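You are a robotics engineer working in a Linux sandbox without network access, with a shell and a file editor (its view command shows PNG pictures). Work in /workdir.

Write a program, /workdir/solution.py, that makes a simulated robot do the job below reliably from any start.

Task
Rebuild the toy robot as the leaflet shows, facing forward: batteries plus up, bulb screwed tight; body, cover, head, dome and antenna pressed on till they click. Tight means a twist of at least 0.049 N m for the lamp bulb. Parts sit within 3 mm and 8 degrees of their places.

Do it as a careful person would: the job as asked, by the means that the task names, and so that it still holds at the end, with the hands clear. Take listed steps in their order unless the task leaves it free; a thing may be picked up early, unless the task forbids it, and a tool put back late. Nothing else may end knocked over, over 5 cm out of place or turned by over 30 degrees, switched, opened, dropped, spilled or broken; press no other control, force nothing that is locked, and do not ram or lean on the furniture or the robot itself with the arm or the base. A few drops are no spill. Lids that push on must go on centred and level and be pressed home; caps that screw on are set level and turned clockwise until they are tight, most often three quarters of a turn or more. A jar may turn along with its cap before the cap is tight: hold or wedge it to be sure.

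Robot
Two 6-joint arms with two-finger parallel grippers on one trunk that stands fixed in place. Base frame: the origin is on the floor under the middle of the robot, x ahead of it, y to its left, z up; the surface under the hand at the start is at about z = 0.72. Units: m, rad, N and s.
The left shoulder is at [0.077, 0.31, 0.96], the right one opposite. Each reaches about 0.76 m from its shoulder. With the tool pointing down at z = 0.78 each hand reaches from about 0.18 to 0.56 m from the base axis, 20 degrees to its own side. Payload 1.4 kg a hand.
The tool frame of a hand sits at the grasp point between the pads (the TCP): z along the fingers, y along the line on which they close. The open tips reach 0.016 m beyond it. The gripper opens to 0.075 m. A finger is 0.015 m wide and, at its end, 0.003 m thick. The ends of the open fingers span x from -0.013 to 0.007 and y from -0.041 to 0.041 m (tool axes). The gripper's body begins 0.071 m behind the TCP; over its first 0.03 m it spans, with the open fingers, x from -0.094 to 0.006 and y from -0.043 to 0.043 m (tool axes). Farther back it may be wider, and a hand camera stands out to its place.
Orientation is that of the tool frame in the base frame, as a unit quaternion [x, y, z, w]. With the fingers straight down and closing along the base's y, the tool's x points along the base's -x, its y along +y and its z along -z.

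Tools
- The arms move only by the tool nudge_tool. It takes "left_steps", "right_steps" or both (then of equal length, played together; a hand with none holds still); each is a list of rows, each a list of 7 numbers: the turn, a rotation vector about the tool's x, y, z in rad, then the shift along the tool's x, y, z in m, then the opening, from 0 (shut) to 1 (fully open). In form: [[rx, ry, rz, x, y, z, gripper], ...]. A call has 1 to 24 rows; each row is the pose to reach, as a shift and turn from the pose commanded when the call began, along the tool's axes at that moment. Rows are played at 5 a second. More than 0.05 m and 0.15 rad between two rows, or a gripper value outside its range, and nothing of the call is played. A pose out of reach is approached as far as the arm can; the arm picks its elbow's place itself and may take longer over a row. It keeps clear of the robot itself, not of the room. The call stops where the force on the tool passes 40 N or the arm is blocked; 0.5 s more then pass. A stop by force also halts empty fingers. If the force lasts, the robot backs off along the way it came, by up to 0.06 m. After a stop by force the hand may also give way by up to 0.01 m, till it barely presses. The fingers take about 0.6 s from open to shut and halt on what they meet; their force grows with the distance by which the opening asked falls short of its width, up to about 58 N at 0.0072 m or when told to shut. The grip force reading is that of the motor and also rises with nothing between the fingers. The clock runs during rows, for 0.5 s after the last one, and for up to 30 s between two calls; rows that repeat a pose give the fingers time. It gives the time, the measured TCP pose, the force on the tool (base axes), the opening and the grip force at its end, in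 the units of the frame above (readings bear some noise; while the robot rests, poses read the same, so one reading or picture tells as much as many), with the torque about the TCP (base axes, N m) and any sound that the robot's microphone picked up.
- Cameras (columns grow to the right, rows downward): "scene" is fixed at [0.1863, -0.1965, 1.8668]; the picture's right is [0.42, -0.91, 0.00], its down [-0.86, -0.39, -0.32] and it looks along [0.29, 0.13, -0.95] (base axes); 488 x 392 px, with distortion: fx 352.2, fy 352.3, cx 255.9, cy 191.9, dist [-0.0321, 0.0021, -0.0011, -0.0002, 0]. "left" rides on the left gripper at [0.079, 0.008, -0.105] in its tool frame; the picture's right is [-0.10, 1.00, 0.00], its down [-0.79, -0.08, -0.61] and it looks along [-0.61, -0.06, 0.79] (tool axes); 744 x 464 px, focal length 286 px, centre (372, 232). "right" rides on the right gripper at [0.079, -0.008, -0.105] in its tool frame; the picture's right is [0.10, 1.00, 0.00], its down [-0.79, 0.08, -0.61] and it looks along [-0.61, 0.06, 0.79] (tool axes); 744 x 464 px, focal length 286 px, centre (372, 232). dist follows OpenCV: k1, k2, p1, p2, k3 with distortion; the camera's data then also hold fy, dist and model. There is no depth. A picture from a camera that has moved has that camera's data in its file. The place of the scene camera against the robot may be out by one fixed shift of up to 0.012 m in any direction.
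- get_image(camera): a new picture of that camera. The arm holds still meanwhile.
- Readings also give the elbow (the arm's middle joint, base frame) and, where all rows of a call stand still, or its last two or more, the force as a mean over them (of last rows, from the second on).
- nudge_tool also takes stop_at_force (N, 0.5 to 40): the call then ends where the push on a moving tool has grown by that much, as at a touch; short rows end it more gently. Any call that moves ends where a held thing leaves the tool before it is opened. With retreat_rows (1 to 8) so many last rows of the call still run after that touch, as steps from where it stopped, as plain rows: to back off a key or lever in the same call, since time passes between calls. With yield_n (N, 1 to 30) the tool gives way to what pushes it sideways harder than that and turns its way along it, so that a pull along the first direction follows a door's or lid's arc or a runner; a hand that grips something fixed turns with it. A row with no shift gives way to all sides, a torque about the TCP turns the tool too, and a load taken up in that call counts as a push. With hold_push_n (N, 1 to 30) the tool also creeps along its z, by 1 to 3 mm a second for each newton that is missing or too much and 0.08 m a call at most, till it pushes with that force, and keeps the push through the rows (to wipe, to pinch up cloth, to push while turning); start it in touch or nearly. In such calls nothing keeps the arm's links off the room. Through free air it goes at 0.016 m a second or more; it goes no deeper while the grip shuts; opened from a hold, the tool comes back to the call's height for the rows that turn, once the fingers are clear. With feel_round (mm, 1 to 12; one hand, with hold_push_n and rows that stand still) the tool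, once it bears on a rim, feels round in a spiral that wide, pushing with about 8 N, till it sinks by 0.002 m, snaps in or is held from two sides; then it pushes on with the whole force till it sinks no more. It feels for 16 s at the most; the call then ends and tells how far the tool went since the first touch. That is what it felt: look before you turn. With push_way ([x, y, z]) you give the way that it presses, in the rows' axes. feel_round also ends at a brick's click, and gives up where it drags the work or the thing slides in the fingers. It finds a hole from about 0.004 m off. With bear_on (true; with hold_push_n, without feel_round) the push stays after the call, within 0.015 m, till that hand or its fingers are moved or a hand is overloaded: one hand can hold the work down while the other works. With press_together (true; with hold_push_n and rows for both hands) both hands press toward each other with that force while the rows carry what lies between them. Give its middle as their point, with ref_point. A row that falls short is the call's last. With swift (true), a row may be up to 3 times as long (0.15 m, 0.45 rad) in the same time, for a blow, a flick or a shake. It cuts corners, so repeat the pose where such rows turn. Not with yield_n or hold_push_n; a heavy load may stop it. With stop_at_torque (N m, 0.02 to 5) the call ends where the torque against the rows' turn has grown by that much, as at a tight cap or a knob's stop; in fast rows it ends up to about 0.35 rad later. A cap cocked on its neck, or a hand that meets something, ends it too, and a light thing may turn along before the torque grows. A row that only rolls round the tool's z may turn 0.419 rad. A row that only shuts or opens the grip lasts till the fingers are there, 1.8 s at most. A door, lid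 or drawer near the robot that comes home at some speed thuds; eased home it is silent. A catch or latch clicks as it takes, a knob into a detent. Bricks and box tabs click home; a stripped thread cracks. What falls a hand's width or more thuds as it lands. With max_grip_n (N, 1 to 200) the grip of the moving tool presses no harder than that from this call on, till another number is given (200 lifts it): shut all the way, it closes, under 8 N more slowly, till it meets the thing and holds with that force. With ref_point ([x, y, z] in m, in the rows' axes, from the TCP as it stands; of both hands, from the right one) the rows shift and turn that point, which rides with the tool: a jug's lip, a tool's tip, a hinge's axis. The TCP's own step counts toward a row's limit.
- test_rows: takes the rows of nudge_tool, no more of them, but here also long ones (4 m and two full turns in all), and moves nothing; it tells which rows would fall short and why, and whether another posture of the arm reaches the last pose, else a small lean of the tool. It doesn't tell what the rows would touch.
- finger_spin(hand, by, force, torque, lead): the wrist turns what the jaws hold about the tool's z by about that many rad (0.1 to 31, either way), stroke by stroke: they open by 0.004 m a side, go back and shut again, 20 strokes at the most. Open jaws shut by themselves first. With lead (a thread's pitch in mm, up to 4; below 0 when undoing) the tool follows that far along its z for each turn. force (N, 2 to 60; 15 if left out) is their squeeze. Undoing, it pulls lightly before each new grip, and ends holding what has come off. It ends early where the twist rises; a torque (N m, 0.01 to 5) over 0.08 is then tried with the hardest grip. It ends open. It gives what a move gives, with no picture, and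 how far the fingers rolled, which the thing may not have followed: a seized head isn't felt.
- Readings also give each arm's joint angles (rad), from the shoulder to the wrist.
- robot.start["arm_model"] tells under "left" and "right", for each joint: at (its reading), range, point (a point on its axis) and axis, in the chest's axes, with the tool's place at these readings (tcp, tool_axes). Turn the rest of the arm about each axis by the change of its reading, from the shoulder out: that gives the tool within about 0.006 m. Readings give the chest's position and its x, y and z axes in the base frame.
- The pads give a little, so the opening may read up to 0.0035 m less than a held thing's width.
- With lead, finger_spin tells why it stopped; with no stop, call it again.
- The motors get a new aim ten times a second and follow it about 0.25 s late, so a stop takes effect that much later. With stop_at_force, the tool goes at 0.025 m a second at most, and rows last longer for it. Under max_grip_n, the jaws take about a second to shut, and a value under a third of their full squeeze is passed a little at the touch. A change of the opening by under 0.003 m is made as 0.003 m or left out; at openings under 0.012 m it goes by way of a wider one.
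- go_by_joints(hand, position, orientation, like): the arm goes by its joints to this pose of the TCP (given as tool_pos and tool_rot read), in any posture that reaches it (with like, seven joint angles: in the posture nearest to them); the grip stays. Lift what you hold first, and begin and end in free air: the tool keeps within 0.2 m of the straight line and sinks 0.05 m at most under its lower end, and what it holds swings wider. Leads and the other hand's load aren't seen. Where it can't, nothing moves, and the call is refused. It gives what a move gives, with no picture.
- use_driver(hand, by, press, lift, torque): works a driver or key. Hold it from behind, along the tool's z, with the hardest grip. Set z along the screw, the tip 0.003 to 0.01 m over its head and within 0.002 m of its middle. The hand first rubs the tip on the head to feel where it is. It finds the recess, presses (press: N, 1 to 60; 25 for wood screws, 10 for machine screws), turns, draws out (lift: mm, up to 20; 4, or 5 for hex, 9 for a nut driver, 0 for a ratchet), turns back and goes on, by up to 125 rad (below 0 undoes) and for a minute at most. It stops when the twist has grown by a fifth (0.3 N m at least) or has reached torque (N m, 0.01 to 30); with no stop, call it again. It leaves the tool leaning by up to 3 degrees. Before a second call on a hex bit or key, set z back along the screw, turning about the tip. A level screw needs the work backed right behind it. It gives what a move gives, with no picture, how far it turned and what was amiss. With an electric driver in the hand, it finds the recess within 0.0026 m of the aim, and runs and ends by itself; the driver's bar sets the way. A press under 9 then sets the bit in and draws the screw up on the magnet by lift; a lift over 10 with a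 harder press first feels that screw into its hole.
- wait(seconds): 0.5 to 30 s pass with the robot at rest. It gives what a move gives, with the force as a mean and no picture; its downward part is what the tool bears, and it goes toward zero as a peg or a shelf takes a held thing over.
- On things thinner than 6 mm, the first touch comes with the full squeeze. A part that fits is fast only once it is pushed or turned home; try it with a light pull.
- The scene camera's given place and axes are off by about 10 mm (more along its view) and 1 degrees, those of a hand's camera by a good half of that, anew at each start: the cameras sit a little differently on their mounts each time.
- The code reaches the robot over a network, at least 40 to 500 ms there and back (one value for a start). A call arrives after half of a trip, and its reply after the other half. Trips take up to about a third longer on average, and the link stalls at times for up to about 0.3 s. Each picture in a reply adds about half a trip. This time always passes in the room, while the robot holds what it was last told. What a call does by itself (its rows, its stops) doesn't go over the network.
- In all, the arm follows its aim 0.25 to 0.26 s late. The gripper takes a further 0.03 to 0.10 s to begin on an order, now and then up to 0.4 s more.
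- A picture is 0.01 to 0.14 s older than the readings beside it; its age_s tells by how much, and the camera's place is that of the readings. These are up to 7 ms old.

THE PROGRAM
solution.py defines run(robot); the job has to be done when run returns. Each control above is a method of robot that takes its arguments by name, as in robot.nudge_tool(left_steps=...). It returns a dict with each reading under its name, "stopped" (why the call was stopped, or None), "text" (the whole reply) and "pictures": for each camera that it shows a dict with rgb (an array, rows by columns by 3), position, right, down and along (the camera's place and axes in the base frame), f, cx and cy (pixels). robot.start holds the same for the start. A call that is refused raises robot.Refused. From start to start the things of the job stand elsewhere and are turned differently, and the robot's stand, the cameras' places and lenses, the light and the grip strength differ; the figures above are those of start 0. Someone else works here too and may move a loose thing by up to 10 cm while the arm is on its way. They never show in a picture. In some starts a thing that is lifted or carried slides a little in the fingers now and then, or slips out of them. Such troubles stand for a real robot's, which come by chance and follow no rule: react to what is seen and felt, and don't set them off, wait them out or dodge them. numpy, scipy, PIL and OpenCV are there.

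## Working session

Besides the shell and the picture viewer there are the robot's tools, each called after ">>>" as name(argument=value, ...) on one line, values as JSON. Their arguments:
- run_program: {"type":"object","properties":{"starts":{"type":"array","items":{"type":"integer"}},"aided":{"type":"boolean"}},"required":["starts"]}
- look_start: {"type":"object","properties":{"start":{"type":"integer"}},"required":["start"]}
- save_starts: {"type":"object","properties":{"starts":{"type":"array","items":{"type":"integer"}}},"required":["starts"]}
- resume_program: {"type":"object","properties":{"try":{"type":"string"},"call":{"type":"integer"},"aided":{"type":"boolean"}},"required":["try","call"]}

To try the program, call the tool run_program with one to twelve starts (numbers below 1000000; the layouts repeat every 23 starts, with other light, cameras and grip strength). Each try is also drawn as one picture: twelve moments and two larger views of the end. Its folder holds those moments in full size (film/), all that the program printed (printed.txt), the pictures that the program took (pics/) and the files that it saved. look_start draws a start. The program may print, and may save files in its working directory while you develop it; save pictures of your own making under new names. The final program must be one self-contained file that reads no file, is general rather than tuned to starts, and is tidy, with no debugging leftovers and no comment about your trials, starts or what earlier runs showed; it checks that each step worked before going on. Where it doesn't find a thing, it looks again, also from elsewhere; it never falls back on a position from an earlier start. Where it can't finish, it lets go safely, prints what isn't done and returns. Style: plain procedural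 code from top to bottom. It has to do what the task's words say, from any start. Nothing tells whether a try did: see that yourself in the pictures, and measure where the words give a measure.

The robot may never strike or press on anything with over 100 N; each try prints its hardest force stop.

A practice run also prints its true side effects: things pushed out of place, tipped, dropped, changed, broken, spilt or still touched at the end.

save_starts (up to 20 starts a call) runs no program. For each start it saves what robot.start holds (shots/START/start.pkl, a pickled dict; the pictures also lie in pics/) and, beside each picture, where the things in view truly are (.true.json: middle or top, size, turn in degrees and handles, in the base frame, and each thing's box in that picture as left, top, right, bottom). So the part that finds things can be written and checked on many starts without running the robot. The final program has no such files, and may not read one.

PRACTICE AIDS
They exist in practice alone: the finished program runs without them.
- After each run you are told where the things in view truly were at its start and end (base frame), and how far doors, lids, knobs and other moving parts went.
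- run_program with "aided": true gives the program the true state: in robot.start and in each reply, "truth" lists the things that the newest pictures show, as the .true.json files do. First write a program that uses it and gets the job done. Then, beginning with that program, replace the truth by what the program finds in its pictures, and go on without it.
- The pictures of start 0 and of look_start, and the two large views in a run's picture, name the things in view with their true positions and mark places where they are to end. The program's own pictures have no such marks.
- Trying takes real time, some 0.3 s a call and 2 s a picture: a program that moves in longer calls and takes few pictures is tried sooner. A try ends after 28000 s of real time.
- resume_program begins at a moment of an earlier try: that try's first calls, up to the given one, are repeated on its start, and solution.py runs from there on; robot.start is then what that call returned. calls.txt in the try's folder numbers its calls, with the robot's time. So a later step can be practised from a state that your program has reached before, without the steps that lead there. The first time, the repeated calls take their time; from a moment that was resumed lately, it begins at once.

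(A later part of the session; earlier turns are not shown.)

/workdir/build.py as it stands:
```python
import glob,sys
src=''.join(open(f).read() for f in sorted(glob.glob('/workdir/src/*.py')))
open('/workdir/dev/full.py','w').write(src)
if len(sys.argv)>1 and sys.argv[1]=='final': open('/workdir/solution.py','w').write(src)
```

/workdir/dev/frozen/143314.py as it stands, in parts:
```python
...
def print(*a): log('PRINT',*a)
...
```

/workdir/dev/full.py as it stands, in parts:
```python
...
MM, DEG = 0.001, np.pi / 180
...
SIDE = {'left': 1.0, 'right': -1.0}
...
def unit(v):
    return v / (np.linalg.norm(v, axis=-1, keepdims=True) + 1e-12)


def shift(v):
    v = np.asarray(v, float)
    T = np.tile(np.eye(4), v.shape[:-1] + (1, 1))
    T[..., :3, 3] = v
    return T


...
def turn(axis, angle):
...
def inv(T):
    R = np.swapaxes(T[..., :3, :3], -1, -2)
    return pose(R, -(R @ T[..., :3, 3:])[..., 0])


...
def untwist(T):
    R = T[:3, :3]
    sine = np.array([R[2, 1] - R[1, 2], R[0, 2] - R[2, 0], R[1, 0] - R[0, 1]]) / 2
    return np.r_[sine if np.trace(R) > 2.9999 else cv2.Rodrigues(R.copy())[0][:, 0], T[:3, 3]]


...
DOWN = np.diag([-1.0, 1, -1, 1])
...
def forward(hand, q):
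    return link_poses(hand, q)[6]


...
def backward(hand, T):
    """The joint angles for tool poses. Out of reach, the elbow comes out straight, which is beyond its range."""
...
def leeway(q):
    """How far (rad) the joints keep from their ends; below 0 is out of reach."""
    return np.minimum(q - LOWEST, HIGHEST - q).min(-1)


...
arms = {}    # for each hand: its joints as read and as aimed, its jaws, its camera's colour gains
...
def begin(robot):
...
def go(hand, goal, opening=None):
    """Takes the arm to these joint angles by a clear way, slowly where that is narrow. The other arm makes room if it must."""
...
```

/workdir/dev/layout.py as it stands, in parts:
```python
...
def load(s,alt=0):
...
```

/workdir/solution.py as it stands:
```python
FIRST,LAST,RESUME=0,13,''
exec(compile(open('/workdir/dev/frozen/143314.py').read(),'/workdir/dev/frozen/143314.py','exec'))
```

>>> run_program(starts=[1,2,3,4,10,13,104,105], aided=true)

```text
start 1: the program ran to its end; ended at 145 s after 75 calls; force stops 0; side effects: toy leg1 is still touched; picture: runs/014_start1/film.png
truly, at the start (base frame, m): track base middle [0.556, -0.174, 0.767], turned -77.0 degrees; robot leg middle [0.662, 0.185, 0.733], turned 2.0 degrees; robot leg middle [0.536, 0.103, 0.761], turned 175.0 degrees; battery middle [0.49, 0.11, 0.748], turned -90.0 degrees; battery middle [0.513, 0.17, 0.744], turned 71.0 degrees; dial panel middle [0.49, -0.012, 0.754], turned -90.0 degrees; robot arm middle [0.62, -0.315, 0.779], turned -90.0 degrees; robot arm middle [0.62, -0.42, 0.779], turned -90.0 degrees; robot body middle [0.586, -0.025, 0.762], turned -103.0 degrees; shoulder cover middle [0.552, -0.35, 0.751], turned -90.0 degrees; robot head middle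 [0.691, -0.497, 0.742], turned -92.0 degrees; lamp bulb middle [0.514, -0.55, 0.727], turned 37.0 degrees; lamp dome middle [0.368, -0.298, 0.739], turned 109.0 degrees; antenna middle [0.454, -0.474, 0.726], turned -180.0 degrees; foam block middle [0.555, -0.38, 0.762], turned -90.0 degrees
truly, at the end (base frame, m): track base middle [0.334, -0.028, 0.767], turned -134.0 degrees; robot leg middle [0.662, 0.185, 0.733], turned 2.0 degrees; robot leg middle [0.318, -0.045, 0.851], turned -135.0 degrees; battery middle [0.49, 0.11, 0.748], turned -90.0 degrees; battery middle [0.513, 0.17, 0.744], turned 71.0 degrees; dial panel middle [0.49, -0.012, 0.754], turned -90.0 degrees; robot arm middle [0.62, -0.315, 0.779], turned -90.0 degrees; robot arm middle [0.62, -0.42, 0.779], turned -90.0 degrees; robot body middle [0.586, -0.025, 0.762], turned -103.0 degrees; shoulder cover middle [0.552, -0.35, 0.751], turned -90.0 degrees; robot head middle [0.691, -0.497, 0.742], turned -92.0 degrees; lamp bulb middle [0.514, -0.55, 0.727], turned 37.0 degrees; lamp dome middle [0.368, -0.298, 0.739], turned 109.0 degrees; antenna middle [0.454, -0.474, 0.726], turned -180.0 degrees; foam block middle [0.555, 0.04, 0.728], turned -90.0 degrees; foam block middle [0.555, -0.38, 0.762], turned -90.0 degrees
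bas19 leg!18 cpu32 mem199

start 2: the program ran to its end; ended at 380 s after 178 calls; force stops 0; side effects: none; picture: runs/014_start2/film.png
truly, at the start (base frame, m): track base middle [0.535, -0.078, 0.767], turned 58.0 degrees; robot leg middle [0.552, 0.124, 0.761], turned -117.0 degrees; robot leg middle [0.547, 0.262, 0.745], turned -66.0 degrees; battery middle [0.49, 0.21, 0.748], turned -90.0 degrees; battery middle [0.49, 0.16, 0.748], turned -90.0 degrees; dial panel middle [0.49, 0.088, 0.754], turned -90.0 degrees; robot arm middle [0.62, -0.215, 0.779], turned -90.0 degrees; robot arm middle [0.62, -0.32, 0.779], turned -90.0 degrees; robot body middle [0.605, 0.045, 0.762], turned 175.0 degrees; shoulder cover middle [0.552, -0.25, 0.751], turned -90.0 degrees; robot head middle [0.557, -0.398, 0.752], turned 96.0 degrees; lamp bulb middle [0.487, -0.44, 0.727], turned -143.0 degrees; lamp dome middle [0.481, -0.2, 0.755], turned -80.0 degrees; antenna middle [0.466, -0.399, 0.726], turned 19.0 degrees; foam block middle [0.555, -0.28, 0.762], turned -90.0 degrees
truly, at the end (base frame, m): track base middle [0.33, -0.031, 0.767], turned -135.0 degrees; robot leg middle [0.344, -0.017, 0.775], turned 45.0 degrees; robot leg middle [0.316, -0.046, 0.775], turned 45.0 degrees; battery middle [0.49, 0.21, 0.748], turned -90.0 degrees; battery middle [0.49, 0.16, 0.748], turned -90.0 degrees; dial panel middle [0.49, 0.088, 0.754], turned -90.0 degrees; robot arm middle [0.62, -0.215, 0.779], turned -90.0 degrees; robot arm middle [0.62, -0.32, 0.779], turned -90.0 degrees; robot body middle [0.323, -0.319, 0.759], turned 50.0 degrees; shoulder cover middle [0.552, -0.25, 0.751], turned -90.0 degrees; robot head middle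 [0.557, -0.398, 0.752], turned 96.0 degrees; lamp bulb middle [0.487, -0.44, 0.727], turned -143.0 degrees; lamp dome middle [0.481, -0.2, 0.755], turned -80.0 degrees; antenna middle [0.466, -0.399, 0.726], turned 19.0 degrees; foam block middle [0.555, -0.28, 0.762], turned -90.0 degrees; blue t-shirt middle [0.563, -0.671, 0.752], its own corners (two of the hem, then the upper outer ends) [[0.484, -0.675, 0.721], [0.556, -0.667, 0.721], [0.612, -0.769, 0.721], [0.508, -0.594, 0.721]], the middle of its top edge [0.647, -0.693, 0.725], 21% lying open
bas18 leg44 leg43 bod!35 cpu49 mem184

start 3: the program ran to its end; ended at 180 s after 77 calls; force stops 0; side effects: toy leg1 is still touched; picture: runs/014_start3/film.png
truly, at the start (base frame, m): track base middle [0.625, -0.073, 0.767], turned 99.0 degrees; robot leg middle [0.598, 0.309, 0.745], turned 58.0 degrees; robot leg middle [0.49, 0.214, 0.761], turned 83.0 degrees; battery middle [0.527, 0.232, 0.744], turned -172.0 degrees; battery middle [0.487, 0.142, 0.748], turned -91.0 degrees; dial panel middle [0.486, 0.07, 0.754], turned -91.0 degrees; robot arm middle [0.62, -0.215, 0.779], turned -90.0 degrees; robot arm middle [0.62, -0.32, 0.779], turned -90.0 degrees; robot body middle [0.625, 0.062, 0.762], turned 173.0 degrees; shoulder cover middle [0.552, -0.25, 0.751], turned -90.0 degrees; robot head middle [0.578, -0.417, 0.741], turned -132.0 degrees; lamp bulb middle [0.466, -0.406, 0.727], turned 38.0 degrees; lamp dome middle [0.38, -0.178, 0.739], turned -8.0 degrees; antenna middle [0.46, -0.443, 0.726], turned -139.0 degrees; foam block middle [0.555, -0.28, 0.762], turned -90.0 degrees
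truly, at the end (base frame, m): track base middle [0.354, -0.043, 0.767], turned -134.0 degrees; robot leg middle [0.598, 0.309, 0.745], turned 58.0 degrees; robot leg middle [0.338, -0.06, 0.851], turned 46.0 degrees; battery middle [0.527, 0.232, 0.744], turned -172.0 degrees; battery middle [0.487, 0.142, 0.748], turned -91.0 degrees; dial panel middle [0.486, 0.07, 0.754], turned -91.0 degrees; robot arm middle [0.62, -0.215, 0.779], turned -90.0 degrees; robot arm middle [0.62, -0.32, 0.779], turned -90.0 degrees; robot body middle [0.625, 0.062, 0.762], turned 173.0 degrees; shoulder cover middle [0.552, -0.25, 0.751], turned -90.0 degrees; robot head middle [0.578, -0.417, 0.741], turned -132.0 degrees; lamp bulb middle [0.466, -0.406, 0.727], turned 38.0 degrees; lamp dome middle [0.38, -0.178, 0.739], turned -8.0 degrees; antenna middle [0.46, -0.443, 0.726], turned -139.0 degrees; foam block middle [0.552, 0.121, 0.728], turned -91.0 degrees; foam block middle [0.555, -0.28, 0.762], turned -90.0 degrees
bas19 leg!20 cpu35 mem186

start 4: the program ran to its end; ended at 267 s after 130 calls; force stops 0; side effects: toy leg0 is still touched; picture: runs/014_start4/film.png
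truly, at the start (base frame, m): track base middle [0.639, -0.194, 0.767], turned 95.0 degrees; robot leg middle [0.648, 0.198, 0.745], turned -58.0 degrees; robot leg middle [0.486, 0.096, 0.761], turned -121.0 degrees; battery middle [0.543, 0.172, 0.744], turned 136.0 degrees; battery middle [0.493, 0.149, 0.744], turned 45.0 degrees; dial panel middle [0.472, -0.019, 0.754], turned -94.0 degrees; robot arm middle [0.62, -0.315, 0.779], turned -90.0 degrees; robot arm middle [0.62, -0.42, 0.779], turned -90.0 degrees; robot body middle [0.624, -0.022, 0.762], turned 70.0 degrees; shoulder cover middle [0.552, -0.35, 0.751], turned -90.0 degrees; robot head middle [0.537, -0.532, 0.741], turned -92.0 degrees; lamp bulb middle [0.484, -0.528, 0.727], turned 120.0 degrees; lamp dome middle [0.487, -0.33, 0.755], turned -90.0 degrees; antenna middle [0.447, -0.405, 0.726], turned 77.0 degrees; foam block middle [0.555, -0.38, 0.762], turned -90.0 degrees
truly, at the end (base frame, m): track base middle [0.324, -0.036, 0.767], turned -134.0 degrees; robot leg middle [0.338, -0.022, 0.851], turned -135.0 degrees; robot leg middle [0.31, -0.05, 0.775], turned 45.0 degrees; battery middle [0.543, 0.172, 0.744], turned 136.0 degrees; battery middle [0.493, 0.149, 0.744], turned 45.0 degrees; dial panel middle [0.472, -0.019, 0.754], turned -94.0 degrees; robot arm middle [0.62, -0.315, 0.779], turned -90.0 degrees; robot arm middle [0.62, -0.42, 0.779], turned -90.0 degrees; robot body middle [0.624, -0.022, 0.762], turned 70.0 degrees; shoulder cover middle [0.552, -0.35, 0.751], turned -90.0 degrees; robot head middle [0.537, -0.532, 0.741], turned -92.0 degrees; lamp bulb middle [0.484, -0.528, 0.727], turned 120.0 degrees; lamp dome middle [0.487, -0.33, 0.755], turned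 -90.0 degrees; antenna middle [0.447, -0.405, 0.726], turned 77.0 degrees; foam block middle [0.54, 0.028, 0.728], turned -94.0 degrees; foam block middle [0.555, -0.38, 0.762], turned -90.0 degrees
bas20 leg52 leg!20 cpu39 mem185

start 10: the program ran to its end; ended at 238 s after 113 calls; force stops 0; side effects: toy leg0 is still touched; picture: runs/014_start10/film.png
truly, at the start (base frame, m): track base middle [0.517, -0.091, 0.767], turned -99.0 degrees; robot leg middle [0.643, 0.233, 0.761], turned -170.0 degrees; robot leg middle [0.554, 0.159, 0.761], turned -107.0 degrees; battery middle [0.484, 0.265, 0.744], turned 72.0 degrees; battery middle [0.528, 0.248, 0.744], turned -49.0 degrees; dial panel middle [0.49, 0.088, 0.754], turned -90.0 degrees; robot arm middle [0.62, -0.215, 0.779], turned -90.0 degrees; robot arm middle [0.62, -0.32, 0.779], turned -90.0 degrees; robot body middle [0.601, 0.049, 0.762], turned 139.0 degrees; shoulder cover middle [0.552, -0.25, 0.751], turned -90.0 degrees; robot head middle [0.57, -0.419, 0.741], turned 135.0 degrees; lamp bulb middle [0.487, -0.305, 0.742], turned -90.0 degrees; lamp dome middle [0.388, -0.21, 0.739], turned 42.0 degrees; antenna middle [0.456, -0.433, 0.726], turned 87.0 degrees; foam block middle [0.555, -0.28, 0.762], turned -90.0 degrees; foam block middle [0.555, 0.14, 0.728], turned -90.0 degrees
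truly, at the end (base frame, m): track base middle [0.336, -0.034, 0.767], turned -135.0 degrees; robot leg middle [0.351, -0.019, 0.854], turned 45.0 degrees; robot leg middle [0.321, -0.048, 0.775], turned 45.0 degrees; battery middle [0.484, 0.265, 0.744], turned 72.0 degrees; battery middle [0.528, 0.248, 0.744], turned -49.0 degrees; dial panel middle [0.49, 0.088, 0.754], turned -90.0 degrees; robot arm middle [0.62, -0.215, 0.779], turned -90.0 degrees; robot arm middle [0.62, -0.32, 0.779], turned -90.0 degrees; robot body middle [0.601, 0.049, 0.762], turned 139.0 degrees; shoulder cover middle [0.552, -0.25, 0.751], turned -90.0 degrees; robot head middle [0.57, -0.419, 0.741], turned 135.0 degrees; lamp bulb middle [0.487, -0.305, 0.742], turned -90.0 degrees; lamp dome middle [0.388, -0.21, 0.739], turned 42.0 degrees; antenna middle [0.456, -0.433, 0.726], turned 87.0 degrees; foam block middle [0.555, -0.28, 0.762], turned -90.0 degrees; foam block middle [0.555, 0.14, 0.728], turned -90.0 degrees
bas16 leg38 leg!21 cpu38 mem186

start 13: the program ran to its end; ended at 361 s after 161 calls; force stops 0; side effects: none; picture: runs/014_start13/film.png
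truly, at the start (base frame, m): track base middle [0.591, -0.092, 0.767], turned -87.0 degrees; robot leg middle [0.643, 0.166, 0.761], turned -88.0 degrees; robot leg middle [0.495, 0.298, 0.733], turned -65.0 degrees; battery middle [0.49, 0.21, 0.748], turned -90.0 degrees; battery middle [0.49, 0.16, 0.748], turned -90.0 degrees; dial panel middle [0.49, 0.088, 0.754], turned -90.0 degrees; robot arm middle [0.62, -0.215, 0.779], turned -90.0 degrees; robot arm middle [0.62, -0.32, 0.779], turned -90.0 degrees; robot body middle [0.574, 0.063, 0.762], turned 122.0 degrees; shoulder cover middle [0.552, -0.25, 0.751], turned -90.0 degrees; robot head middle [0.524, -0.369, 0.757], turned -103.0 degrees; lamp bulb middle [0.471, -0.404, 0.727], turned -63.0 degrees; lamp dome middle [0.393, -0.241, 0.739], turned 146.0 degrees; antenna middle [0.406, -0.279, 0.726], turned -68.0 degrees; foam block middle [0.555, -0.28, 0.762], turned -90.0 degrees; foam block middle [0.555, 0.14, 0.728], turned -90.0 degrees
truly, at the end (base frame, m): track base middle [0.306, -0.045, 0.767], turned -136.0 degrees; robot leg middle [0.321, -0.031, 0.775], turned -136.0 degrees; robot leg middle [0.292, -0.059, 0.775], turned 44.0 degrees; battery middle [0.49, 0.21, 0.748], turned -90.0 degrees; battery middle [0.49, 0.16, 0.748], turned -90.0 degrees; dial panel middle [0.49, 0.088, 0.754], turned -90.0 degrees; robot arm middle [0.62, -0.215, 0.779], turned -90.0 degrees; robot arm middle [0.62, -0.32, 0.779], turned -90.0 degrees; robot body middle [0.302, 0.267, 0.759], turned 51.0 degrees; shoulder cover middle [0.552, -0.25, 0.751], turned -90.0 degrees; robot head middle [0.524, -0.369, 0.757], turned -103.0 degrees; lamp bulb middle [0.471, -0.404, 0.727], turned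 -63.0 degrees; lamp dome middle [0.393, -0.241, 0.739], turned 146.0 degrees; antenna middle [0.406, -0.279, 0.726], turned -68.0 degrees; foam block middle [0.555, 0.14, 0.728], turned -90.0 degrees; foam block middle [0.555, -0.28, 0.762], turned -90.0 degrees
bas16 leg38 leg37 bod!32 cpu42 mem188

start 104: the program ran to its end; ended at 225 s after 92 calls; force stops 0; side effects: none; picture: runs/014_start104/film.png
truly, at the start (base frame, m): track base middle [0.535, -0.017, 0.767], turned -26.0 degrees; robot leg middle [0.419, 0.222, 0.733], turned -112.0 degrees; robot leg middle [0.502, 0.184, 0.761], turned -3.0 degrees; battery middle [0.512, 0.315, 0.744], turned -54.0 degrees; battery middle [0.542, 0.295, 0.744], turned -98.0 degrees; dial panel middle [0.62, 0.115, 0.754], turned -3.0 degrees; robot arm middle [0.62, -0.165, 0.779], turned -90.0 degrees; robot arm middle [0.62, -0.27, 0.779], turned -90.0 degrees; robot body middle [0.625, 0.292, 0.758], turned -5.0 degrees; shoulder cover middle [0.552, -0.2, 0.751], turned -90.0 degrees; robot head middle [0.557, -0.376, 0.741], turned 112.0 degrees; lamp bulb middle [0.452, -0.244, 0.727], turned 159.0 degrees; lamp dome middle [0.479, -0.146, 0.755], turned -88.0 degrees; antenna middle [0.479, -0.424, 0.726], turned 35.0 degrees; foam block middle [0.572, 0.183, 0.728], turned -3.0 degrees; red price sign middle [0.29, -0.75, 0.737], turned -90.0 degrees
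truly, at the end (base frame, m): track base middle [0.535, -0.017, 0.767], turned -26.0 degrees; robot leg middle [0.419, 0.222, 0.733], turned -112.0 degrees; robot leg middle [0.502, 0.184, 0.761], turned -3.0 degrees; battery middle [0.512, 0.315, 0.744], turned -54.0 degrees; battery middle [0.542, 0.295, 0.744], turned -98.0 degrees; dial panel middle [0.62, 0.115, 0.754], turned -3.0 degrees; robot arm middle [0.62, -0.165, 0.779], turned -90.0 degrees; robot arm middle [0.62, -0.27, 0.779], turned -90.0 degrees; robot body middle [0.625, 0.292, 0.758], turned -5.0 degrees; shoulder cover middle [0.552, -0.2, 0.751], turned -90.0 degrees; robot head middle [0.557, -0.376, 0.741], turned 112.0 degrees; lamp bulb middle [0.452, -0.244, 0.727], turned 159.0 degrees; lamp dome middle [0.479, -0.146, 0.755], turned -88.0 degrees; antenna middle [0.479, -0.424, 0.726], turned 35.0 degrees; foam block middle [0.572, 0.183, 0.728], turned -3.0 degrees; foam block middle [0.555, -0.23, 0.762], turned -90.0 degrees
cpu18 mem181

start 105: the program ran to its end; ended at 219 s after 82 calls; force stops 0; side effects: none; picture: runs/014_start105/film.png
truly, at the start (base frame, m): track base middle [0.591, -0.092, 0.767], turned -87.0 degrees; robot leg middle [0.643, 0.166, 0.761], turned -88.0 degrees; robot leg middle [0.495, 0.298, 0.733], turned -65.0 degrees; battery middle [0.49, 0.21, 0.748], turned -90.0 degrees; battery middle [0.49, 0.16, 0.748], turned -90.0 degrees; dial panel middle [0.49, 0.088, 0.754], turned -90.0 degrees; robot arm middle [0.62, -0.215, 0.779], turned -90.0 degrees; robot arm middle [0.62, -0.32, 0.779], turned -90.0 degrees; robot body middle [0.574, 0.063, 0.762], turned 122.0 degrees; shoulder cover middle [0.552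, -0.25, 0.751], turned -90.0 degrees; robot head middle [0.524, -0.369, 0.757], turned -103.0 degrees; lamp bulb middle [0.471, -0.404, 0.727], turned -63.0 degrees; lamp dome middle [0.393, -0.241, 0.739], turned 146.0 degrees; antenna middle [0.406, -0.279, 0.726], turned -68.0 degrees; red price sign middle [0.29, -0.8, 0.737], turned -90.0 degrees; foam block middle [0.555, 0.14, 0.728], turned -90.0 degrees
truly, at the end (base frame, m): track base middle [0.591, -0.092, 0.767], turned -87.0 degrees; robot leg middle [0.643, 0.166, 0.761], turned -88.0 degrees; robot leg middle [0.495, 0.298, 0.733], turned -65.0 degrees; battery middle [0.49, 0.21, 0.748], turned -90.0 degrees; battery middle [0.49, 0.16, 0.748], turned -90.0 degrees; dial panel middle [0.49, 0.088, 0.754], turned -90.0 degrees; robot arm middle [0.62, -0.215, 0.779], turned -90.0 degrees; robot arm middle [0.62, -0.32, 0.779], turned -90.0 degrees; robot body middle [0.574, 0.063, 0.762], turned 122.0 degrees; shoulder cover middle [0.552, -0.25, 0.751], turned -90.0 degrees; robot head middle [0.524, -0.369, 0.757], turned -103.0 degrees; lamp bulb middle [0.471, -0.404, 0.727], turned -63.0 degrees; lamp dome middle [0.393, -0.241, 0.739], turned 146.0 degrees; antenna middle [0.406, -0.279, 0.726], turned -68.0 degrees; foam block middle [0.555, 0.14, 0.728], turned -90.0 degrees; foam block middle [0.555, -0.28, 0.762], turned -90.0 degrees
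cpu16 mem188
```

```bash
cd /workdir; grep -h TOUCH runs/014_start10[45]/log.txt
```

```text
[42 79s] TOUCH 44 1 0 gap 0.4 [ 4.22 23.74 13.5   1.54] down in tool [0. 0. 1.] tcp 15.5
[46 90s] TOUCH 44 1 30 gap 0.6 [-6.94 23.65 13.5   1.5 ] down in tool [-0.52  0.    0.85] tcp 17.3
[51 107s] TOUCH 44 1 45 gap 6.8 [-80. -34. -77.  16.] down in tool [-0.72 -0.03  0.69] tcp 28.3
[55 116s] TOUCH 44 1 60 gap 3.7 [-80. -34. -77.  16.] down in tool [-0.88 -0.03  0.47] tcp 54.6
[60 132s] TOUCH 44 1 -45 gap 0.5 [ 4.22 23.74 13.5   1.54] down in tool [0.71 0.   0.7 ] tcp 14.7
[64 144s] TOUCH 44 0 45 gap -0.4 [-6.94 23.65 13.5   1.5 ] down in tool [-0.01  0.72  0.7 ] tcp 27.6
[69 158s] TOUCH 75 1 0 gap -0.3 [ 4.22 39.24 13.5   1.54] down in tool [-0.  0.  1.] tcp 14.7
[73 169s] TOUCH 75 1 30 gap 0.7 [-6.94 39.15 13.5   1.5 ] down in tool [-0.53  0.01  0.85] tcp 17.6
[78 185s] TOUCH 75 1 45 gap 6.3 [-80. -34. -77.  16.] down in tool [-0.72 -0.03  0.69] tcp 27.5
[82 195s] TOUCH 75 1 60 gap 3.2 [-80. -34. -77.  16.] down in tool [-0.88 -0.04  0.48] tcp 53.8
[87 210s] TOUCH 75 1 -45 gap 0.7 [ 4.22 39.24 13.5   1.54] down in tool [0.71 0.   0.7 ] tcp 14.8
[91 222s] TOUCH 75 0 45 gap -0.2 [-6.94 39.15 13.5   1.5 ] down in tool [-0.02  0.71  0.7 ] tcp 38.9
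[43 92s] TOUCH 10 1 38 gap 0.4 [-6.94 -6.65 13.5   1.5 ] down in tool [-0.63 -0.01  0.77] tcp 16.8
[47 103s] TOUCH 10 1 53 gap -6.8 [-80. -34. -77.  16.] down in tool [-0.8  -0.    0.61] tcp 26.3
[52 121s] TOUCH 10 1 -60 gap -8.9 [  84.    0. -110.   22.] down in tool [0.86 0.01 0.5 ] tcp 30.3
[53 124s] TOUCH 10 1 -75 the left arm has no clear way
[56 136s] TOUCH 10 0 60 gap -0.5 [-6.94  6.65 13.5   1.5 ] down in tool [-0.02  0.87  0.49] tcp 13.5
[60 148s] TOUCH 10 0 80 gap -8.2 [ -8.  34. -77.  16.] down in tool [0.01 0.98 0.18] tcp 27.2
[66 167s] TOUCH 44 1 38 gap -0.1 [-6.94 23.65 13.5   1.5 ] down in tool [-0.63  0.01  0.78] tcp 16.4
[71 186s] TOUCH 44 1 53 gap -6.2 [-80. -34. -77.  16.] down in tool [-0.8  -0.01  0.6 ] tcp 27.6
[73 193s] TOUCH 44 1 -60 the left arm was stopped (out of reach)
[73 193s] TOUCH 44 1 -75 the left arm has no clear way
[76 203s] TOUCH 44 0 60 gap -0.3 [ 4.22 23.74 13.5   1.54] down in tool [0.02 0.87 0.5 ] tcp 28.6
[80 215s] TOUCH 44 0 80 gap -0.6 [ -8.  34. -77.  16.] down in tool [0.01 0.99 0.15] tcp 37.5
```

```bash
cd /workdir; grep -v ' look:' runs/014_start1/log.txt | cut -c1-230 | sed -n '18,200p'; for s in 2 3 4 10 13; do grep PRINT runs/014_start$s/log.txt | cut -c1-200; done
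```

```text
[27 44s]  adopt: bulb q0.70 rivals 0 est [502, -555, 727] y-52 t91 true [514, -550, 727] y37 t90
[35 58s]  adopt: dome q0.73 rivals 0 est [351, -305, 741] y131 t152 true [368, -298, 739] y109 t137
[38 65s] ======== STEP 0 ('base', 'room', (0, 0, 0), 0)
[38 65s] inspect base
[39 69s]  aim_camera: right dist 0.216 tilt 40
[40 69s] inspect: base True doubt 4.5 rivals 0 est [544, -186, 767] y-78 t0 true [556, -174, 767] y-77 t0
[40 69s] plan: base cost 0.0 right w48 lean 7>7 last True to [ 0.32 -0.04  0.72] pad [ 0. -1. 78.]
[40 69s] take_hold base
[44 78s]  glide: [0.0 -0.5 -0.0 1.8 0.6 2.8] F[4.4, 0.3, -0.6]
[46 82s]  bring 2 [0.0 -0.5 -0.0 1.8 0.6 2.8] > [-0.1 -0.0 -0.0 -1.1 0.4 -2.0]
[47 83s] take_hold: width 47.9/48.0 force 45.1 off [-0.0 0.0 -0.0 1.1 -0.0 2.8]
[48 86s] glide: [-0.4 1.2 -0.1 -4.1 -2.6 -4.4] F[7.9, 2.2, -4.8]
[49 86s] check_hold base 0.83 moved [0.2 0.3 0.0 -0.5 -0.1 1.1] w47.9 est [550, -183, 801] y-78 t1 true [558, -174, 798] y-77 t1
[49 86s] plan: base cost 0.0 right w48 lean 9>8 last True to [ 0.32 -0.04  0.72] pad [-0. -1. 82.]
[49 86s] put_down base
[52 93s]  check_hold base 0.80 moved [0.0 -0.0 -0.0 0.0 -0.0 0.1] w47.9 est [323, -36, 790] y-135 t1 true [334, -28, 790] y-134 t0
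[53 96s]  glide: [-0.8 0.4 -0.0 -2.6 -3.5 -2.1] F[0.7, 1.4, -5.1]
[53 96s]  let_go base
[56 100s]   glide: [0.0 -0.1 0.1 0.9 1.1 1.1] F[1.7, 0.4, -0.5]
[56 100s]  let_go: est [323, -36, 767] y-135 t1 true [334, -28, 790] y-134 t0
[57 100s] put_down: est [322, -36, 767] y-135 t0 true [334, -28, 767] y-134 t0
[57 100s] ======== STEP 1 ('leg', 'base', (20, 0, 30), 0)
[57 100s] inspect leg 1
[58 105s]  aim_camera: left dist 0.158 tilt 40
[59 105s] inspect: leg 1 True doubt 3.2 rivals 0 est [527, 91, 760] y175 t0 true [536, 103, 761] y175 t0
[59 105s] plan: leg 1 cost 0.1 left w30 lean 15>15 last True to [ 0.31 -0.05  0.75] pad [-1.  0. 27.]
[59 105s] take_hold leg 1
[63 115s]  glide: [0.3 0.1 -0.0 0.4 0.8 -0.9] F[-3.6, 1.4, -0.3]
[64 117s] take_hold: width 29.6/30.0 force 25.5 off [0.0 0.2 0.0 -0.0 0.0 1.1]
[65 120s] glide: [-0.0 -0.1 -0.0 0.2 -0.0 0.8] F[-0.9, -0.4, -1.3]
[66 120s] check_hold leg 1 0.84 moved [-0.4 0.4 0.0 -0.5 0.1 0.2] w29.6 est [527, 91, 790] y-5 t0 true [536, 102, 790] y175 t0
[66 120s] plan: leg 1 cost 0.1 left w30 lean 15>16 last True to [ 0.31 -0.05  0.75] pad [-2. -0. 28.]
[66 120s] put_in leg 1
[69 130s]  check_hold leg 1 0.84 moved [-0.0 0.1 -0.1 0.1 0.0 -0.0] w29.6 est [306, -52, 852] y-135 t0 true [318, -45, 852] y-135 t0
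[69 130s] PRINT Trying again: the right camera has no view of the place.
[69 130s] recover 
[69 130s] plan: leg 1 cost 0.1 left w30 lean 16>16 last True to [ 0.31 -0.05  0.75] pad [ 2.  0. 28.]
[69 130s] put_in leg 1
[71 135s]  check_hold leg 1 0.83 moved [-0.0 0.0 -0.1 -0.0 0.0 0.0] w29.6 est [306, -53, 852] y-135 t0 true [318, -45, 852] y-135 t0
[71 135s] PRINT Trying again: the right camera has no view of the place.
[71 135s] recover 
[71 135s] plan: leg 1 cost 0.1 left w30 lean 16>16 last True to [ 0.31 -0.05  0.75] pad [ 2.  0. 28.]
[71 135s] put_in leg 1
[73 140s]  check_hold leg 1 0.84 moved [-0.0 -0.0 -0.0 0.0 0.0 -0.0] w29.6 est [306, -52, 851] y-135 t0 true [318, -45, 851] y-135 t0
[73 140s] PRINT Trying again: the right camera has no view of the place.
[73 140s] recover 
[73 140s] plan: leg 1 cost 0.1 left w30 lean 16>16 last True to [ 0.31 -0.05  0.75] pad [ 2.  0. 28.]
[73 140s] put_in leg 1
[75 145s]  check_hold leg 1 0.84 moved [-0.0 -0.0 -0.0 0.0 0.0 -0.0] w29.6 est [306, -52, 851] y-135 t0 true [318, -45, 851] y-135 t0
[75 145s] PRINT Trying again: the right camera has no view of the place.
[75 145s] recover 
[148 304s] PRINT Trying again: the body is not where it was.
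[176 378s] PRINT Trying again: the body cannot be gripped as it lies.
[178 380s] PRINT Trying again: the body cannot be gripped as it lies.
[71 162s] PRINT Trying again: the right camera has no view of the place.
[73 168s] PRINT Trying again: the right camera has no view of the place.
[75 174s] PRINT Trying again: the right camera has no view of the place.
[77 180s] PRINT Trying again: the right camera has no view of the place.
[124 253s] PRINT Trying again: the right camera has no view of the place.
[126 258s] PRINT Trying again: the right camera has no view of the place.
[128 262s] PRINT Trying again: the right camera has no view of the place.
[130 267s] PRINT Trying again: the right camera has no view of the place.
[107 222s] PRINT Trying again: the right camera has no view of the place.
[109 228s] PRINT Trying again: the right camera has no view of the place.
[111 233s] PRINT Trying again: the right camera has no view of the place.
[113 238s] PRINT Trying again: the right camera has no view of the place.
[157 355s] PRINT Trying again: the left arm has no clear way.
[159 358s] PRINT Trying again: the left arm has no clear way.
[161 361s] PRINT Trying again: the left arm has no clear way.
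```

```bash
cd /workdir; cat > dev/t_self.py <<'E'
exec(compile(open('/workdir/dev/full.py').read(),'/workdir/dev/full.py','exec'))
import pickle,os
def run(robot):
    begin(robot);s=int(os.getcwd().split('start')[-1]);rng=np.random.default_rng(s);R=[]
    for h in SIDE: go(h,backward(h,shift([0.33,0.25*SIDE[h],0.92])@DOWN))
    def rand(h,p,most):
        while True:
            a=rng.uniform(0,2*np.pi);T=shift(p)@turn(2,a)@turn(1,rng.uniform(0,most)*DEG)@turn(2,-a+rng.uniform(-3,3))@DOWN
            if leeway(backward(h,T))>0.12: return T
    while len(R)<220:
        p=np.array([0.3,0.02,0.9])+rng.uniform(-1,1,3)*[0.04,0.04,0.05];L=rand('left',p,50)
        e=p+rng.uniform(-1,1,3)*[0.07,0.0,0.06]+[0,-0.03,0];T=rand('right',e,75);d=unit(np.array([rng.uniform(-0.6,0.4),-1,rng.uniform(-0.2,0.4)]))
        Ts=np.array([shift(d*k*0.009)@T for k in range(23,-1,-1)])
        if leeway(backward('right',Ts)).min()<0.1: continue
        o=float(rng.choice([0.1,1]))
        k=dict(left_steps=[untwist(inv(forward('left',arms['left']['aim']))@L).tolist()+[o]]*24,right_steps=[untwist(inv(forward('right',arms['right']['aim']))@U).tolist()+[o] for U in Ts])
        try: R.append((L,Ts,o,robot.test_rows(**k)['text']))
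        except robot.Refused as x: R.append((L,Ts,o,'REF '+str(x)))
    pickle.dump(R,open('self.pkl','wb'))
E
python build.py; cp dev/t_self.py solution.py; grep -v ' look:' runs/014_start2/log.txt | cut -c1-230 | sed -n '/STEP 1/,$p' | head -120
```

```text
[56 110s] ======== STEP 1 ('leg', 'base', (20, 0, 30), 0)
[56 110s] inspect leg 2
[57 114s]  aim_camera: left dist 0.157 tilt 39
[58 114s] inspect: leg 2 True doubt 2.8 rivals 0 est [541, 254, 745] y114 t0 true [547, 262, 745] y-66 t0
[58 114s] plan: leg 2 cost 0.0 left w30 lean 0>0 last True to [ 0.31 -0.05  0.75] pad [-1.  0. 39.]
[58 114s] take_hold leg 2
[63 128s]  bring 1 [-0.2 0.3 -0.1 -1.6 0.4 -5.7] > [-0.3 -0.5 -0.1 1.0 0.1 0.1]
[64 131s]  glide: [0.1 -0.2 -0.1 1.5 -0.1 1.3] F[-4.7, 1.3, -0.7]
[66 136s]  bring 2 [0.1 -0.2 -0.1 1.5 -0.1 1.3] > [0.2 0.1 -0.1 -0.4 0.0 -0.4]
[67 137s] take_hold: width 29.7/30.0 force 24.4 off [0.0 0.2 0.0 0.6 -0.0 0.5]
[68 140s] glide: [0.0 0.1 -0.0 -0.2 0.2 -0.6] F[0.9, -0.3, -0.6]
[69 140s] check_hold leg 2 0.82 moved [0.2 -0.5 0.0 0.4 -0.0 -0.5] w29.7 est [541, 255, 776] y-66 t1 true [547, 262, 776] y-66 t0
[69 140s] plan: leg 2 cost 0.0 left w30 lean 0>0 last True to [ 0.31 -0.05  0.75] pad [ 0. -0. 39.]
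[69 140s] put_in leg 2
[74 159s]  check_hold leg 2 0.92 moved [-0.1 0.2 -0.1 0.1 0.1 -0.1] w29.7 est [307, -53, 852] y-135 t1 true [316, -48, 851] y45 t1
[75 164s]  aim_camera: right dist 0.225 tilt 70
[77 164s]  look_at_toy: off [0.4 -0.1 0.1 1.6 2.3 76.5] doubt 0.62
[77 164s]  lead_in 
[78 167s]    glide: [0.1 0.0 0.0 0.3 0.7 -0.2] F[0.3, 1.0, -1.0]
[83 178s]   bring 6 [0.3 0.2 -0.1 0.3 1.6 -8.5] > [0.1 0.2 0.5 -0.2 0.2 -0.6]
[85 178s]   look_at_toy: off [0.1 0.2 -0.5 0.9 1.7 68.4] doubt 0.50
[88 186s]   bring 3 [-0.1 0.2 0.5 -0.1 1.1 -2.2] > [-0.5 0.4 0.6 -0.2 0.3 -0.1]
[89 188s]   dip: 8.3 z 812.2 F[-2.2, 2.2, 0.1]
[91 188s]   look_at_toy: off [-0.7 0.8 -0.5 -0.3 -0.3 61.9] doubt 0.45
[93 196s]  glide: [-0.2 -0.0 -0.1 0.1 0.3 -2.5] F[-1.7, 1.2, -0.9]
[95 196s]  look_at_toy: off [-0.1 0.5 0.0 -0.1 0.1 1.2] doubt 0.40
[95 196s]  let_go leg 2
[98 202s]   glide: [-0.0 0.0 -0.0 -0.5 0.1 -1.0] F[2.4, -2.8, -0.6]
[98 202s]  let_go: est [308, -52, 777] y-135 t0 true [316, -46, 777] y45 t1
[100 202s]  look_at_toy: off [-0.4 1.1 0.0 -0.4 -0.1 -0.2] doubt 0.58
[100 202s] put_in: est [308, -52, 775] y-135 t1 true [316, -46, 775] y45 t0
[100 202s] ======== STEP 2 ('leg', 'base', (-20, 0, 30), 0)
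[100 202s] inspect leg 1
[101 206s]  aim_camera: left dist 0.160 tilt 39
[102 206s] inspect: leg 1 True doubt 2.1 rivals 0 est [545, 116, 761] y62 t0 true [552, 124, 761] y-117 t0
[102 206s] plan: leg 1 cost 0.1 left w30 lean 8>8 last True to [ 0.34 -0.02  0.75] pad [-1.  0. 39.]
[102 206s] take_hold leg 1
[107 223s]   glide: [-0.0 -0.5 0.0 1.5 -1.3 1.6] F[-5.1, 2.6, -1.6]
[107 223s]  bring 1 [-0.1 0.3 -0.8 -1.1 -2.0 -7.8] > [-0.0 -0.5 0.0 1.5 -1.3 1.6]
[108 226s]  glide: [0.4 0.6 0.2 -2.4 2.4 -5.8] F[-8.0, 5.0, 0.8]
[110 230s]  bring 2 [0.4 0.6 0.2 -2.4 2.4 -5.8] > [0.5 0.0 0.3 0.6 -0.5 1.6]
[111 232s] take_hold: width 29.7/30.0 force 24.0 off [0.0 0.4 -0.1 -0.4 0.0 -1.2]
[112 235s] glide: [0.0 0.1 -0.0 -0.4 0.2 -1.4] F[-1.3, 0.5, -1.2]
[113 235s] check_hold leg 1 0.63 moved [0.2 -0.5 -0.3 2.2 -0.0 -0.7] w29.7 est [546, 118, 793] y-117 t1 true [552, 124, 793] y-117 t0
[113 235s] plan: leg 1 cost 0.0 left w30 lean 7>8 last True to [ 0.34 -0.02  0.75] pad [ 1. -0. 37.]
[113 235s] put_in leg 1
[116 246s]  check_hold leg 1 0.93 moved [0.1 0.2 0.0 0.1 0.0 -0.1] w29.7 est [338, -24, 853] y-135 t0 true [346, -17, 853] y45 t1
[117 250s]  aim_camera: right dist 0.225 tilt 70
[119 250s]  look_at_toy: off [0.2 0.1 0.3 -1.5 1.8 77.8] doubt 0.48
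[119 250s]  lead_in 
[120 252s]    glide: [-0.1 -0.1 -0.2 -0.3 -0.8 -0.6] F[-0.2, -0.3, -0.3]
[125 264s]   bring 6 [0.1 0.2 -0.3 -1.5 -0.9 -9.8] > [-0.1 -0.0 -0.3 -0.6 -0.7 -0.9]
[127 264s]   look_at_toy: off [-0.1 0.1 0.4 -0.5 1.2 68.7] doubt 0.41
[131 274s]   bring 4 [-0.2 -0.0 -0.4 -0.8 -0.3 -2.5] > [-0.0 -0.4 -0.1 -0.1 -0.1 -0.4]
[132 276s]   dip: 8.6 z 812.0 F[-2.4, 3.1, -0.5]
[134 276s]   look_at_toy: off [-1.0 -0.3 0.1 0.7 -0.8 61.9] doubt 0.37
[136 283s]  glide: [0.2 -0.0 -0.1 0.4 0.3 -3.0] F[-2.2, 2.7, -0.1]
[138 283s]  look_at_toy: off [0.2 -0.1 0.1 0.2 0.1 2.0] doubt 0.34
[138 283s]  let_go leg 1
[141 289s]   glide: [0.1 -0.0 0.3 1.7 1.0 0.3] F[-1.4, 0.5, 0.4]
[141 289s]  let_go: est [336, -24, 777] y-135 t0 true [344, -17, 777] y45 t1
[143 289s]  look_at_toy: off [-0.3 0.6 -0.1 0.0 0.0 -0.3] doubt 0.58
[143 289s] put_in: est [336, -24, 775] y-135 t0 true [344, -17, 775] y45 t0
[143 289s] ======== STEP 3 ('body', 'base', (0, 0, 80), 0)
[143 289s] inspect body
[144 294s]  aim_camera: left dist 0.187 tilt 40
[145 294s] inspect: body True doubt 1.9 rivals 0 est [598, 37, 762] y175 t90 true [605, 45, 762] y175 t90
[145 294s] plan: body cost 6.5 left w70 lean 45>45 last False to [0.3  0.16 0.76] pad [ 7. 14. 35.]
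[145 294s] take_hold body
[148 304s] PRINT Trying again: the body is not where it was.
[148 304s] recover 
[149 307s]  glide: [0.1 0.2 -0.1 -0.4 0.9 -0.6] F[-1.2, 1.9, -0.3]
[149 307s] inspect body
[150 311s]  aim_camera: left dist 0.186 tilt 40
[151 311s] inspect: body True doubt 2.0 rivals 0 est [597, 21, 760] y-180 t64 true [604, 29, 760] y-180 t64
[151 311s] plan: body cost 5.8 right w70 lean 56>38 last False to [ 0.32 -0.36  0.76] pad [ 2.  8. 35.]
[151 311s] take_hold body
[158 335s]  bring 2 [-0.7 0.3 -0.1 -0.4 0.4 -1.5] > [-0.6 -0.1 -0.2 0.0 2.1 -0.4]
[162 342s]  bring 3 [-0.7 0.0 -0.5 0.5 1.2 -0.4] > [-1.0 -0.1 -0.8 1.6 -0.9 -0.3]
[163 346s]  glide: [-0.4 0.1 -0.2 0.2 -1.3 -1.6] F[-1.3, -0.6, 0.3]
[164 348s] take_hold: width 69.6/70.0 force 34.3 off [-0.0 0.1 -0.1 1.0 -0.0 0.6]
[165 351s] glide: [-0.3 0.3 0.0 -0.4 -1.3 -0.3] F[-1.2, -1.1, -1.9]
[166 351s] check_hold body 0.75 moved [0.3 0.7 0.9 -0.7 -0.4 1.4] w69.6 est [599, 22, 790] y179 t64 true [607, 31, 790] y-180 t64
[166 351s] plan: body cost 4.3 right w70 lean 57>37 last False to [ 0.32 -0.36  0.76] pad [ 4. 10. 35.]
[166 351s] put_down body
[168 362s]  check_hold body 0.81 moved [0.0 -1.0 0.1 -0.6 -0.0 -0.2] w69.6 est [310, -329, 782] y-162 t90 true [322, -321, 781] y-124 t89
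[169 365s]  glide: [-0.1 -0.4 0.3 2.1 -0.4 -4.2] F[-1.3, -0.3, 0.4]
[169 365s]  let_go body
[172 370s]   glide: [0.1 0.8 -0.2 -2.7 0.1 1.4] F[0.7, -0.5, -0.7]
[172 370s]  let_go: est [308, -330, 761] y-13 t90 true [322, -321, 781] y-124 t89
[173 370s]  adopt: panel q0.58 rivals 1 est [345, -328, 765] y111 t5 true [490, 88, 754] y-90 t0
[173 370s] put_down: est [312, -325, 759] y66 t90 true [323, -319, 760] y-69 t89
[173 370s] inspect body
[175 378s]  aim_camera: right dist 0.186 tilt 40
[176 378s] inspect: body True doubt 2.3 rivals 0 est [312, -325, 759] y51 t90 true [323, -319, 759] y50 t90
[176 378s] plan: None
[176 378s] PRINT Trying again: the body cannot be gripped as it lies.
[176 378s] recover 
[176 378s] inspect body
[177 380s]  aim_camera: right dist 0.185 tilt 40
[178 380s] inspect: body True doubt 2.2 rivals 0 est [311, -325, 759] y49 t90 true [323, -319, 759] y50 t90
[178 380s] plan: None
[178 380s] PRINT Trying again: the body cannot be gripped as it lies.
[178 380s] recover 
```

>>> run_program(starts=[106,107])

```text
start 106: the program ran to its end; ended at 51 s after 222 calls; force stops 0; side effects: none; picture: runs/015_start106/film.png
truly, at the start (base frame, m): track base middle [0.537, -0.028, 0.767], turned 161.0 degrees; robot leg middle [0.583, 0.294, 0.761], turned 0.0 degrees; robot leg middle [0.497, 0.203, 0.761], turned 12.0 degrees; battery middle [0.445, 0.328, 0.744], turned 134.0 degrees; battery middle [0.449, 0.199, 0.748], turned -83.0 degrees; dial panel middle [0.458, 0.128, 0.754], turned -83.0 degrees; robot arm middle [0.57, -0.165, 0.779], turned -90.0 degrees; robot arm middle [0.57, -0.27, 0.779], turned -90.0 degrees; robot body middle [0.553, 0.108, 0.762], turned 93.0 degrees; shoulder cover middle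 [0.502, -0.2, 0.751], turned -90.0 degrees; robot head middle [0.515, -0.361, 0.741], turned 162.0 degrees; lamp bulb middle [0.416, -0.338, 0.727], turned -149.0 degrees; lamp dome middle [0.414, -0.189, 0.755], turned -103.0 degrees; antenna middle [0.42, -0.414, 0.726], turned -114.0 degrees; foam block middle [0.505, -0.23, 0.762], turned -90.0 degrees; foam block middle [0.516, 0.187, 0.728], turned -83.0 degrees
truly, at the end (base frame, m): track base middle [0.537, -0.028, 0.767], turned 161.0 degrees; robot leg middle [0.583, 0.294, 0.761], turned 0.0 degrees; robot leg middle [0.497, 0.203, 0.761], turned 12.0 degrees; battery middle [0.445, 0.328, 0.744], turned 134.0 degrees; battery middle [0.449, 0.199, 0.748], turned -83.0 degrees; dial panel middle [0.458, 0.128, 0.754], turned -83.0 degrees; robot arm middle [0.57, -0.165, 0.779], turned -90.0 degrees; robot arm middle [0.57, -0.27, 0.779], turned -90.0 degrees; robot body middle [0.553, 0.108, 0.762], turned 93.0 degrees; shoulder cover middle [0.502, -0.2, 0.751], turned -90.0 degrees; robot head middle [0.515, -0.361, 0.741], turned 162.0 degrees; lamp bulb middle [0.416, -0.338, 0.727], turned -149.0 degrees; lamp dome middle [0.414, -0.189, 0.755], turned -103.0 degrees; antenna middle [0.42, -0.414, 0.726], turned -114.0 degrees; foam block middle [0.505, -0.23, 0.762], turned -90.0 degrees; foam block middle [0.516, 0.187, 0.728], turned -83.0 degrees

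start 107: the program ran to its end; ended at 58 s after 222 calls; force stops 0; side effects: none; picture: runs/015_start107/film.png
truly, at the start (base frame, m): track base middle [0.546, -0.179, 0.767], turned 141.0 degrees; robot leg middle [0.486, 0.196, 0.745], turned 65.0 degrees; robot leg middle [0.534, 0.054, 0.761], turned 57.0 degrees; battery middle [0.49, 0.11, 0.748], turned -90.0 degrees; battery middle [0.547, 0.149, 0.744], turned -157.0 degrees; dial panel middle [0.49, -0.012, 0.754], turned -90.0 degrees; robot arm middle [0.62, -0.315, 0.779], turned -90.0 degrees; robot arm middle [0.62, -0.42, 0.779], turned -90.0 degrees; robot body middle [0.603, -0.024, 0.762], turned -33.0 degrees; shoulder cover middle [0.553, -0.35, 0.751], turned -90.0 degrees; robot head middle [0.571, -0.525, 0.741], turned -134.0 degrees; lamp bulb middle [0.449, -0.368, 0.727], turned 170.0 degrees; lamp dome middle [0.379, -0.297, 0.739], turned 30.0 degrees; antenna middle [0.467, -0.564, 0.726], turned 20.0 degrees; foam block middle [0.555, -0.38, 0.762], turned -90.0 degrees
truly, at the end (base frame, m): track base middle [0.546, -0.179, 0.767], turned 141.0 degrees; robot leg middle [0.486, 0.196, 0.745], turned 65.0 degrees; robot leg middle [0.534, 0.054, 0.761], turned 57.0 degrees; battery middle [0.49, 0.11, 0.748], turned -90.0 degrees; battery middle [0.547, 0.149, 0.744], turned -157.0 degrees; dial panel middle [0.49, -0.012, 0.754], turned -90.0 degrees; robot arm middle [0.62, -0.315, 0.779], turned -90.0 degrees; robot arm middle [0.62, -0.42, 0.779], turned -90.0 degrees; robot body middle [0.603, -0.024, 0.762], turned -33.0 degrees; shoulder cover middle [0.553, -0.35, 0.751], turned -90.0 degrees; robot head middle [0.571, -0.525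, 0.741], turned -134.0 degrees; lamp bulb middle [0.449, -0.368, 0.727], turned 170.0 degrees; lamp dome middle [0.379, -0.297, 0.739], turned 30.0 degrees; antenna middle [0.467, -0.564, 0.726], turned 20.0 degrees; foam block middle [0.555, -0.38, 0.762], turned -90.0 degrees; foam block middle [0.555, 0.04, 0.728], turned -90.0 degrees
```

```bash
cd /workdir; export OMP_NUM_THREADS=1 OPENBLAS_NUM_THREADS=1; python - <<'E'
import pickle
R=pickle.load(open('runs/015_start106/self.pkl','rb'))
for r in R[:8]: print(r[2],r[3][:700].replace('\n',' / '))
E
```

```text
0.1 right hand would fall short: row 5, 6, 7, 8, 9, 10, 11, 12, 13, 14, 15, 16, 17, 18, 19, 20, 21, 22, 23, 24 (row 5: the arm would meet the other arm; short by 0.012 m and 0.0 rad; another posture of the arm reaches the last pose)
0.1 right hand would fall short: row 16, 17, 18, 19, 20, 21, 22, 23, 24 (row 16: the arm would meet the other arm; short by 0.011 m and 0.0 rad; another posture of the arm reaches the last pose)
0.1 every row is in reach
0.1 right hand would fall short: row 16, 17, 18, 19, 20, 21, 22, 23, 24 (row 16: the arm would meet the other arm; short by 0.005 m and 0.0 rad; another posture of the arm reaches the last pose)
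0.1 left hand would fall short: row 1, 2, 3 (row 1: the arm would meet the other arm; short by 0.042 m and 0.611 rad; another posture of the arm reaches the last pose) / right hand would fall short: row 2, 3 (row 2: the arm would meet the other arm; short by 0.01 m and 0.0 rad; another posture of the arm reaches the last pose)
0.1 right hand would fall short: row 1, 2, 3, 4, 5, 6, 7, 8, 9, 10, 11, 12, 13, 14, 15, 16, 17, 18, 19, 20, 21, 22, 23, 24 (row 1: the arm would meet the robot's body; short by 0.012 m and 0.227 rad; no clear posture reaches the last pose from here; it does with the tool turned by [-0.175, 0.297, -0.401] rad about the base axes)
1.0 right hand would fall short: row 16, 17, 18, 19, 20, 21, 22, 23, 24 (row 16: the arm would meet the other arm; short by 0.003 m and 0.0 rad; another posture of the arm reaches the last pose)
0.1 every row is in reach
```

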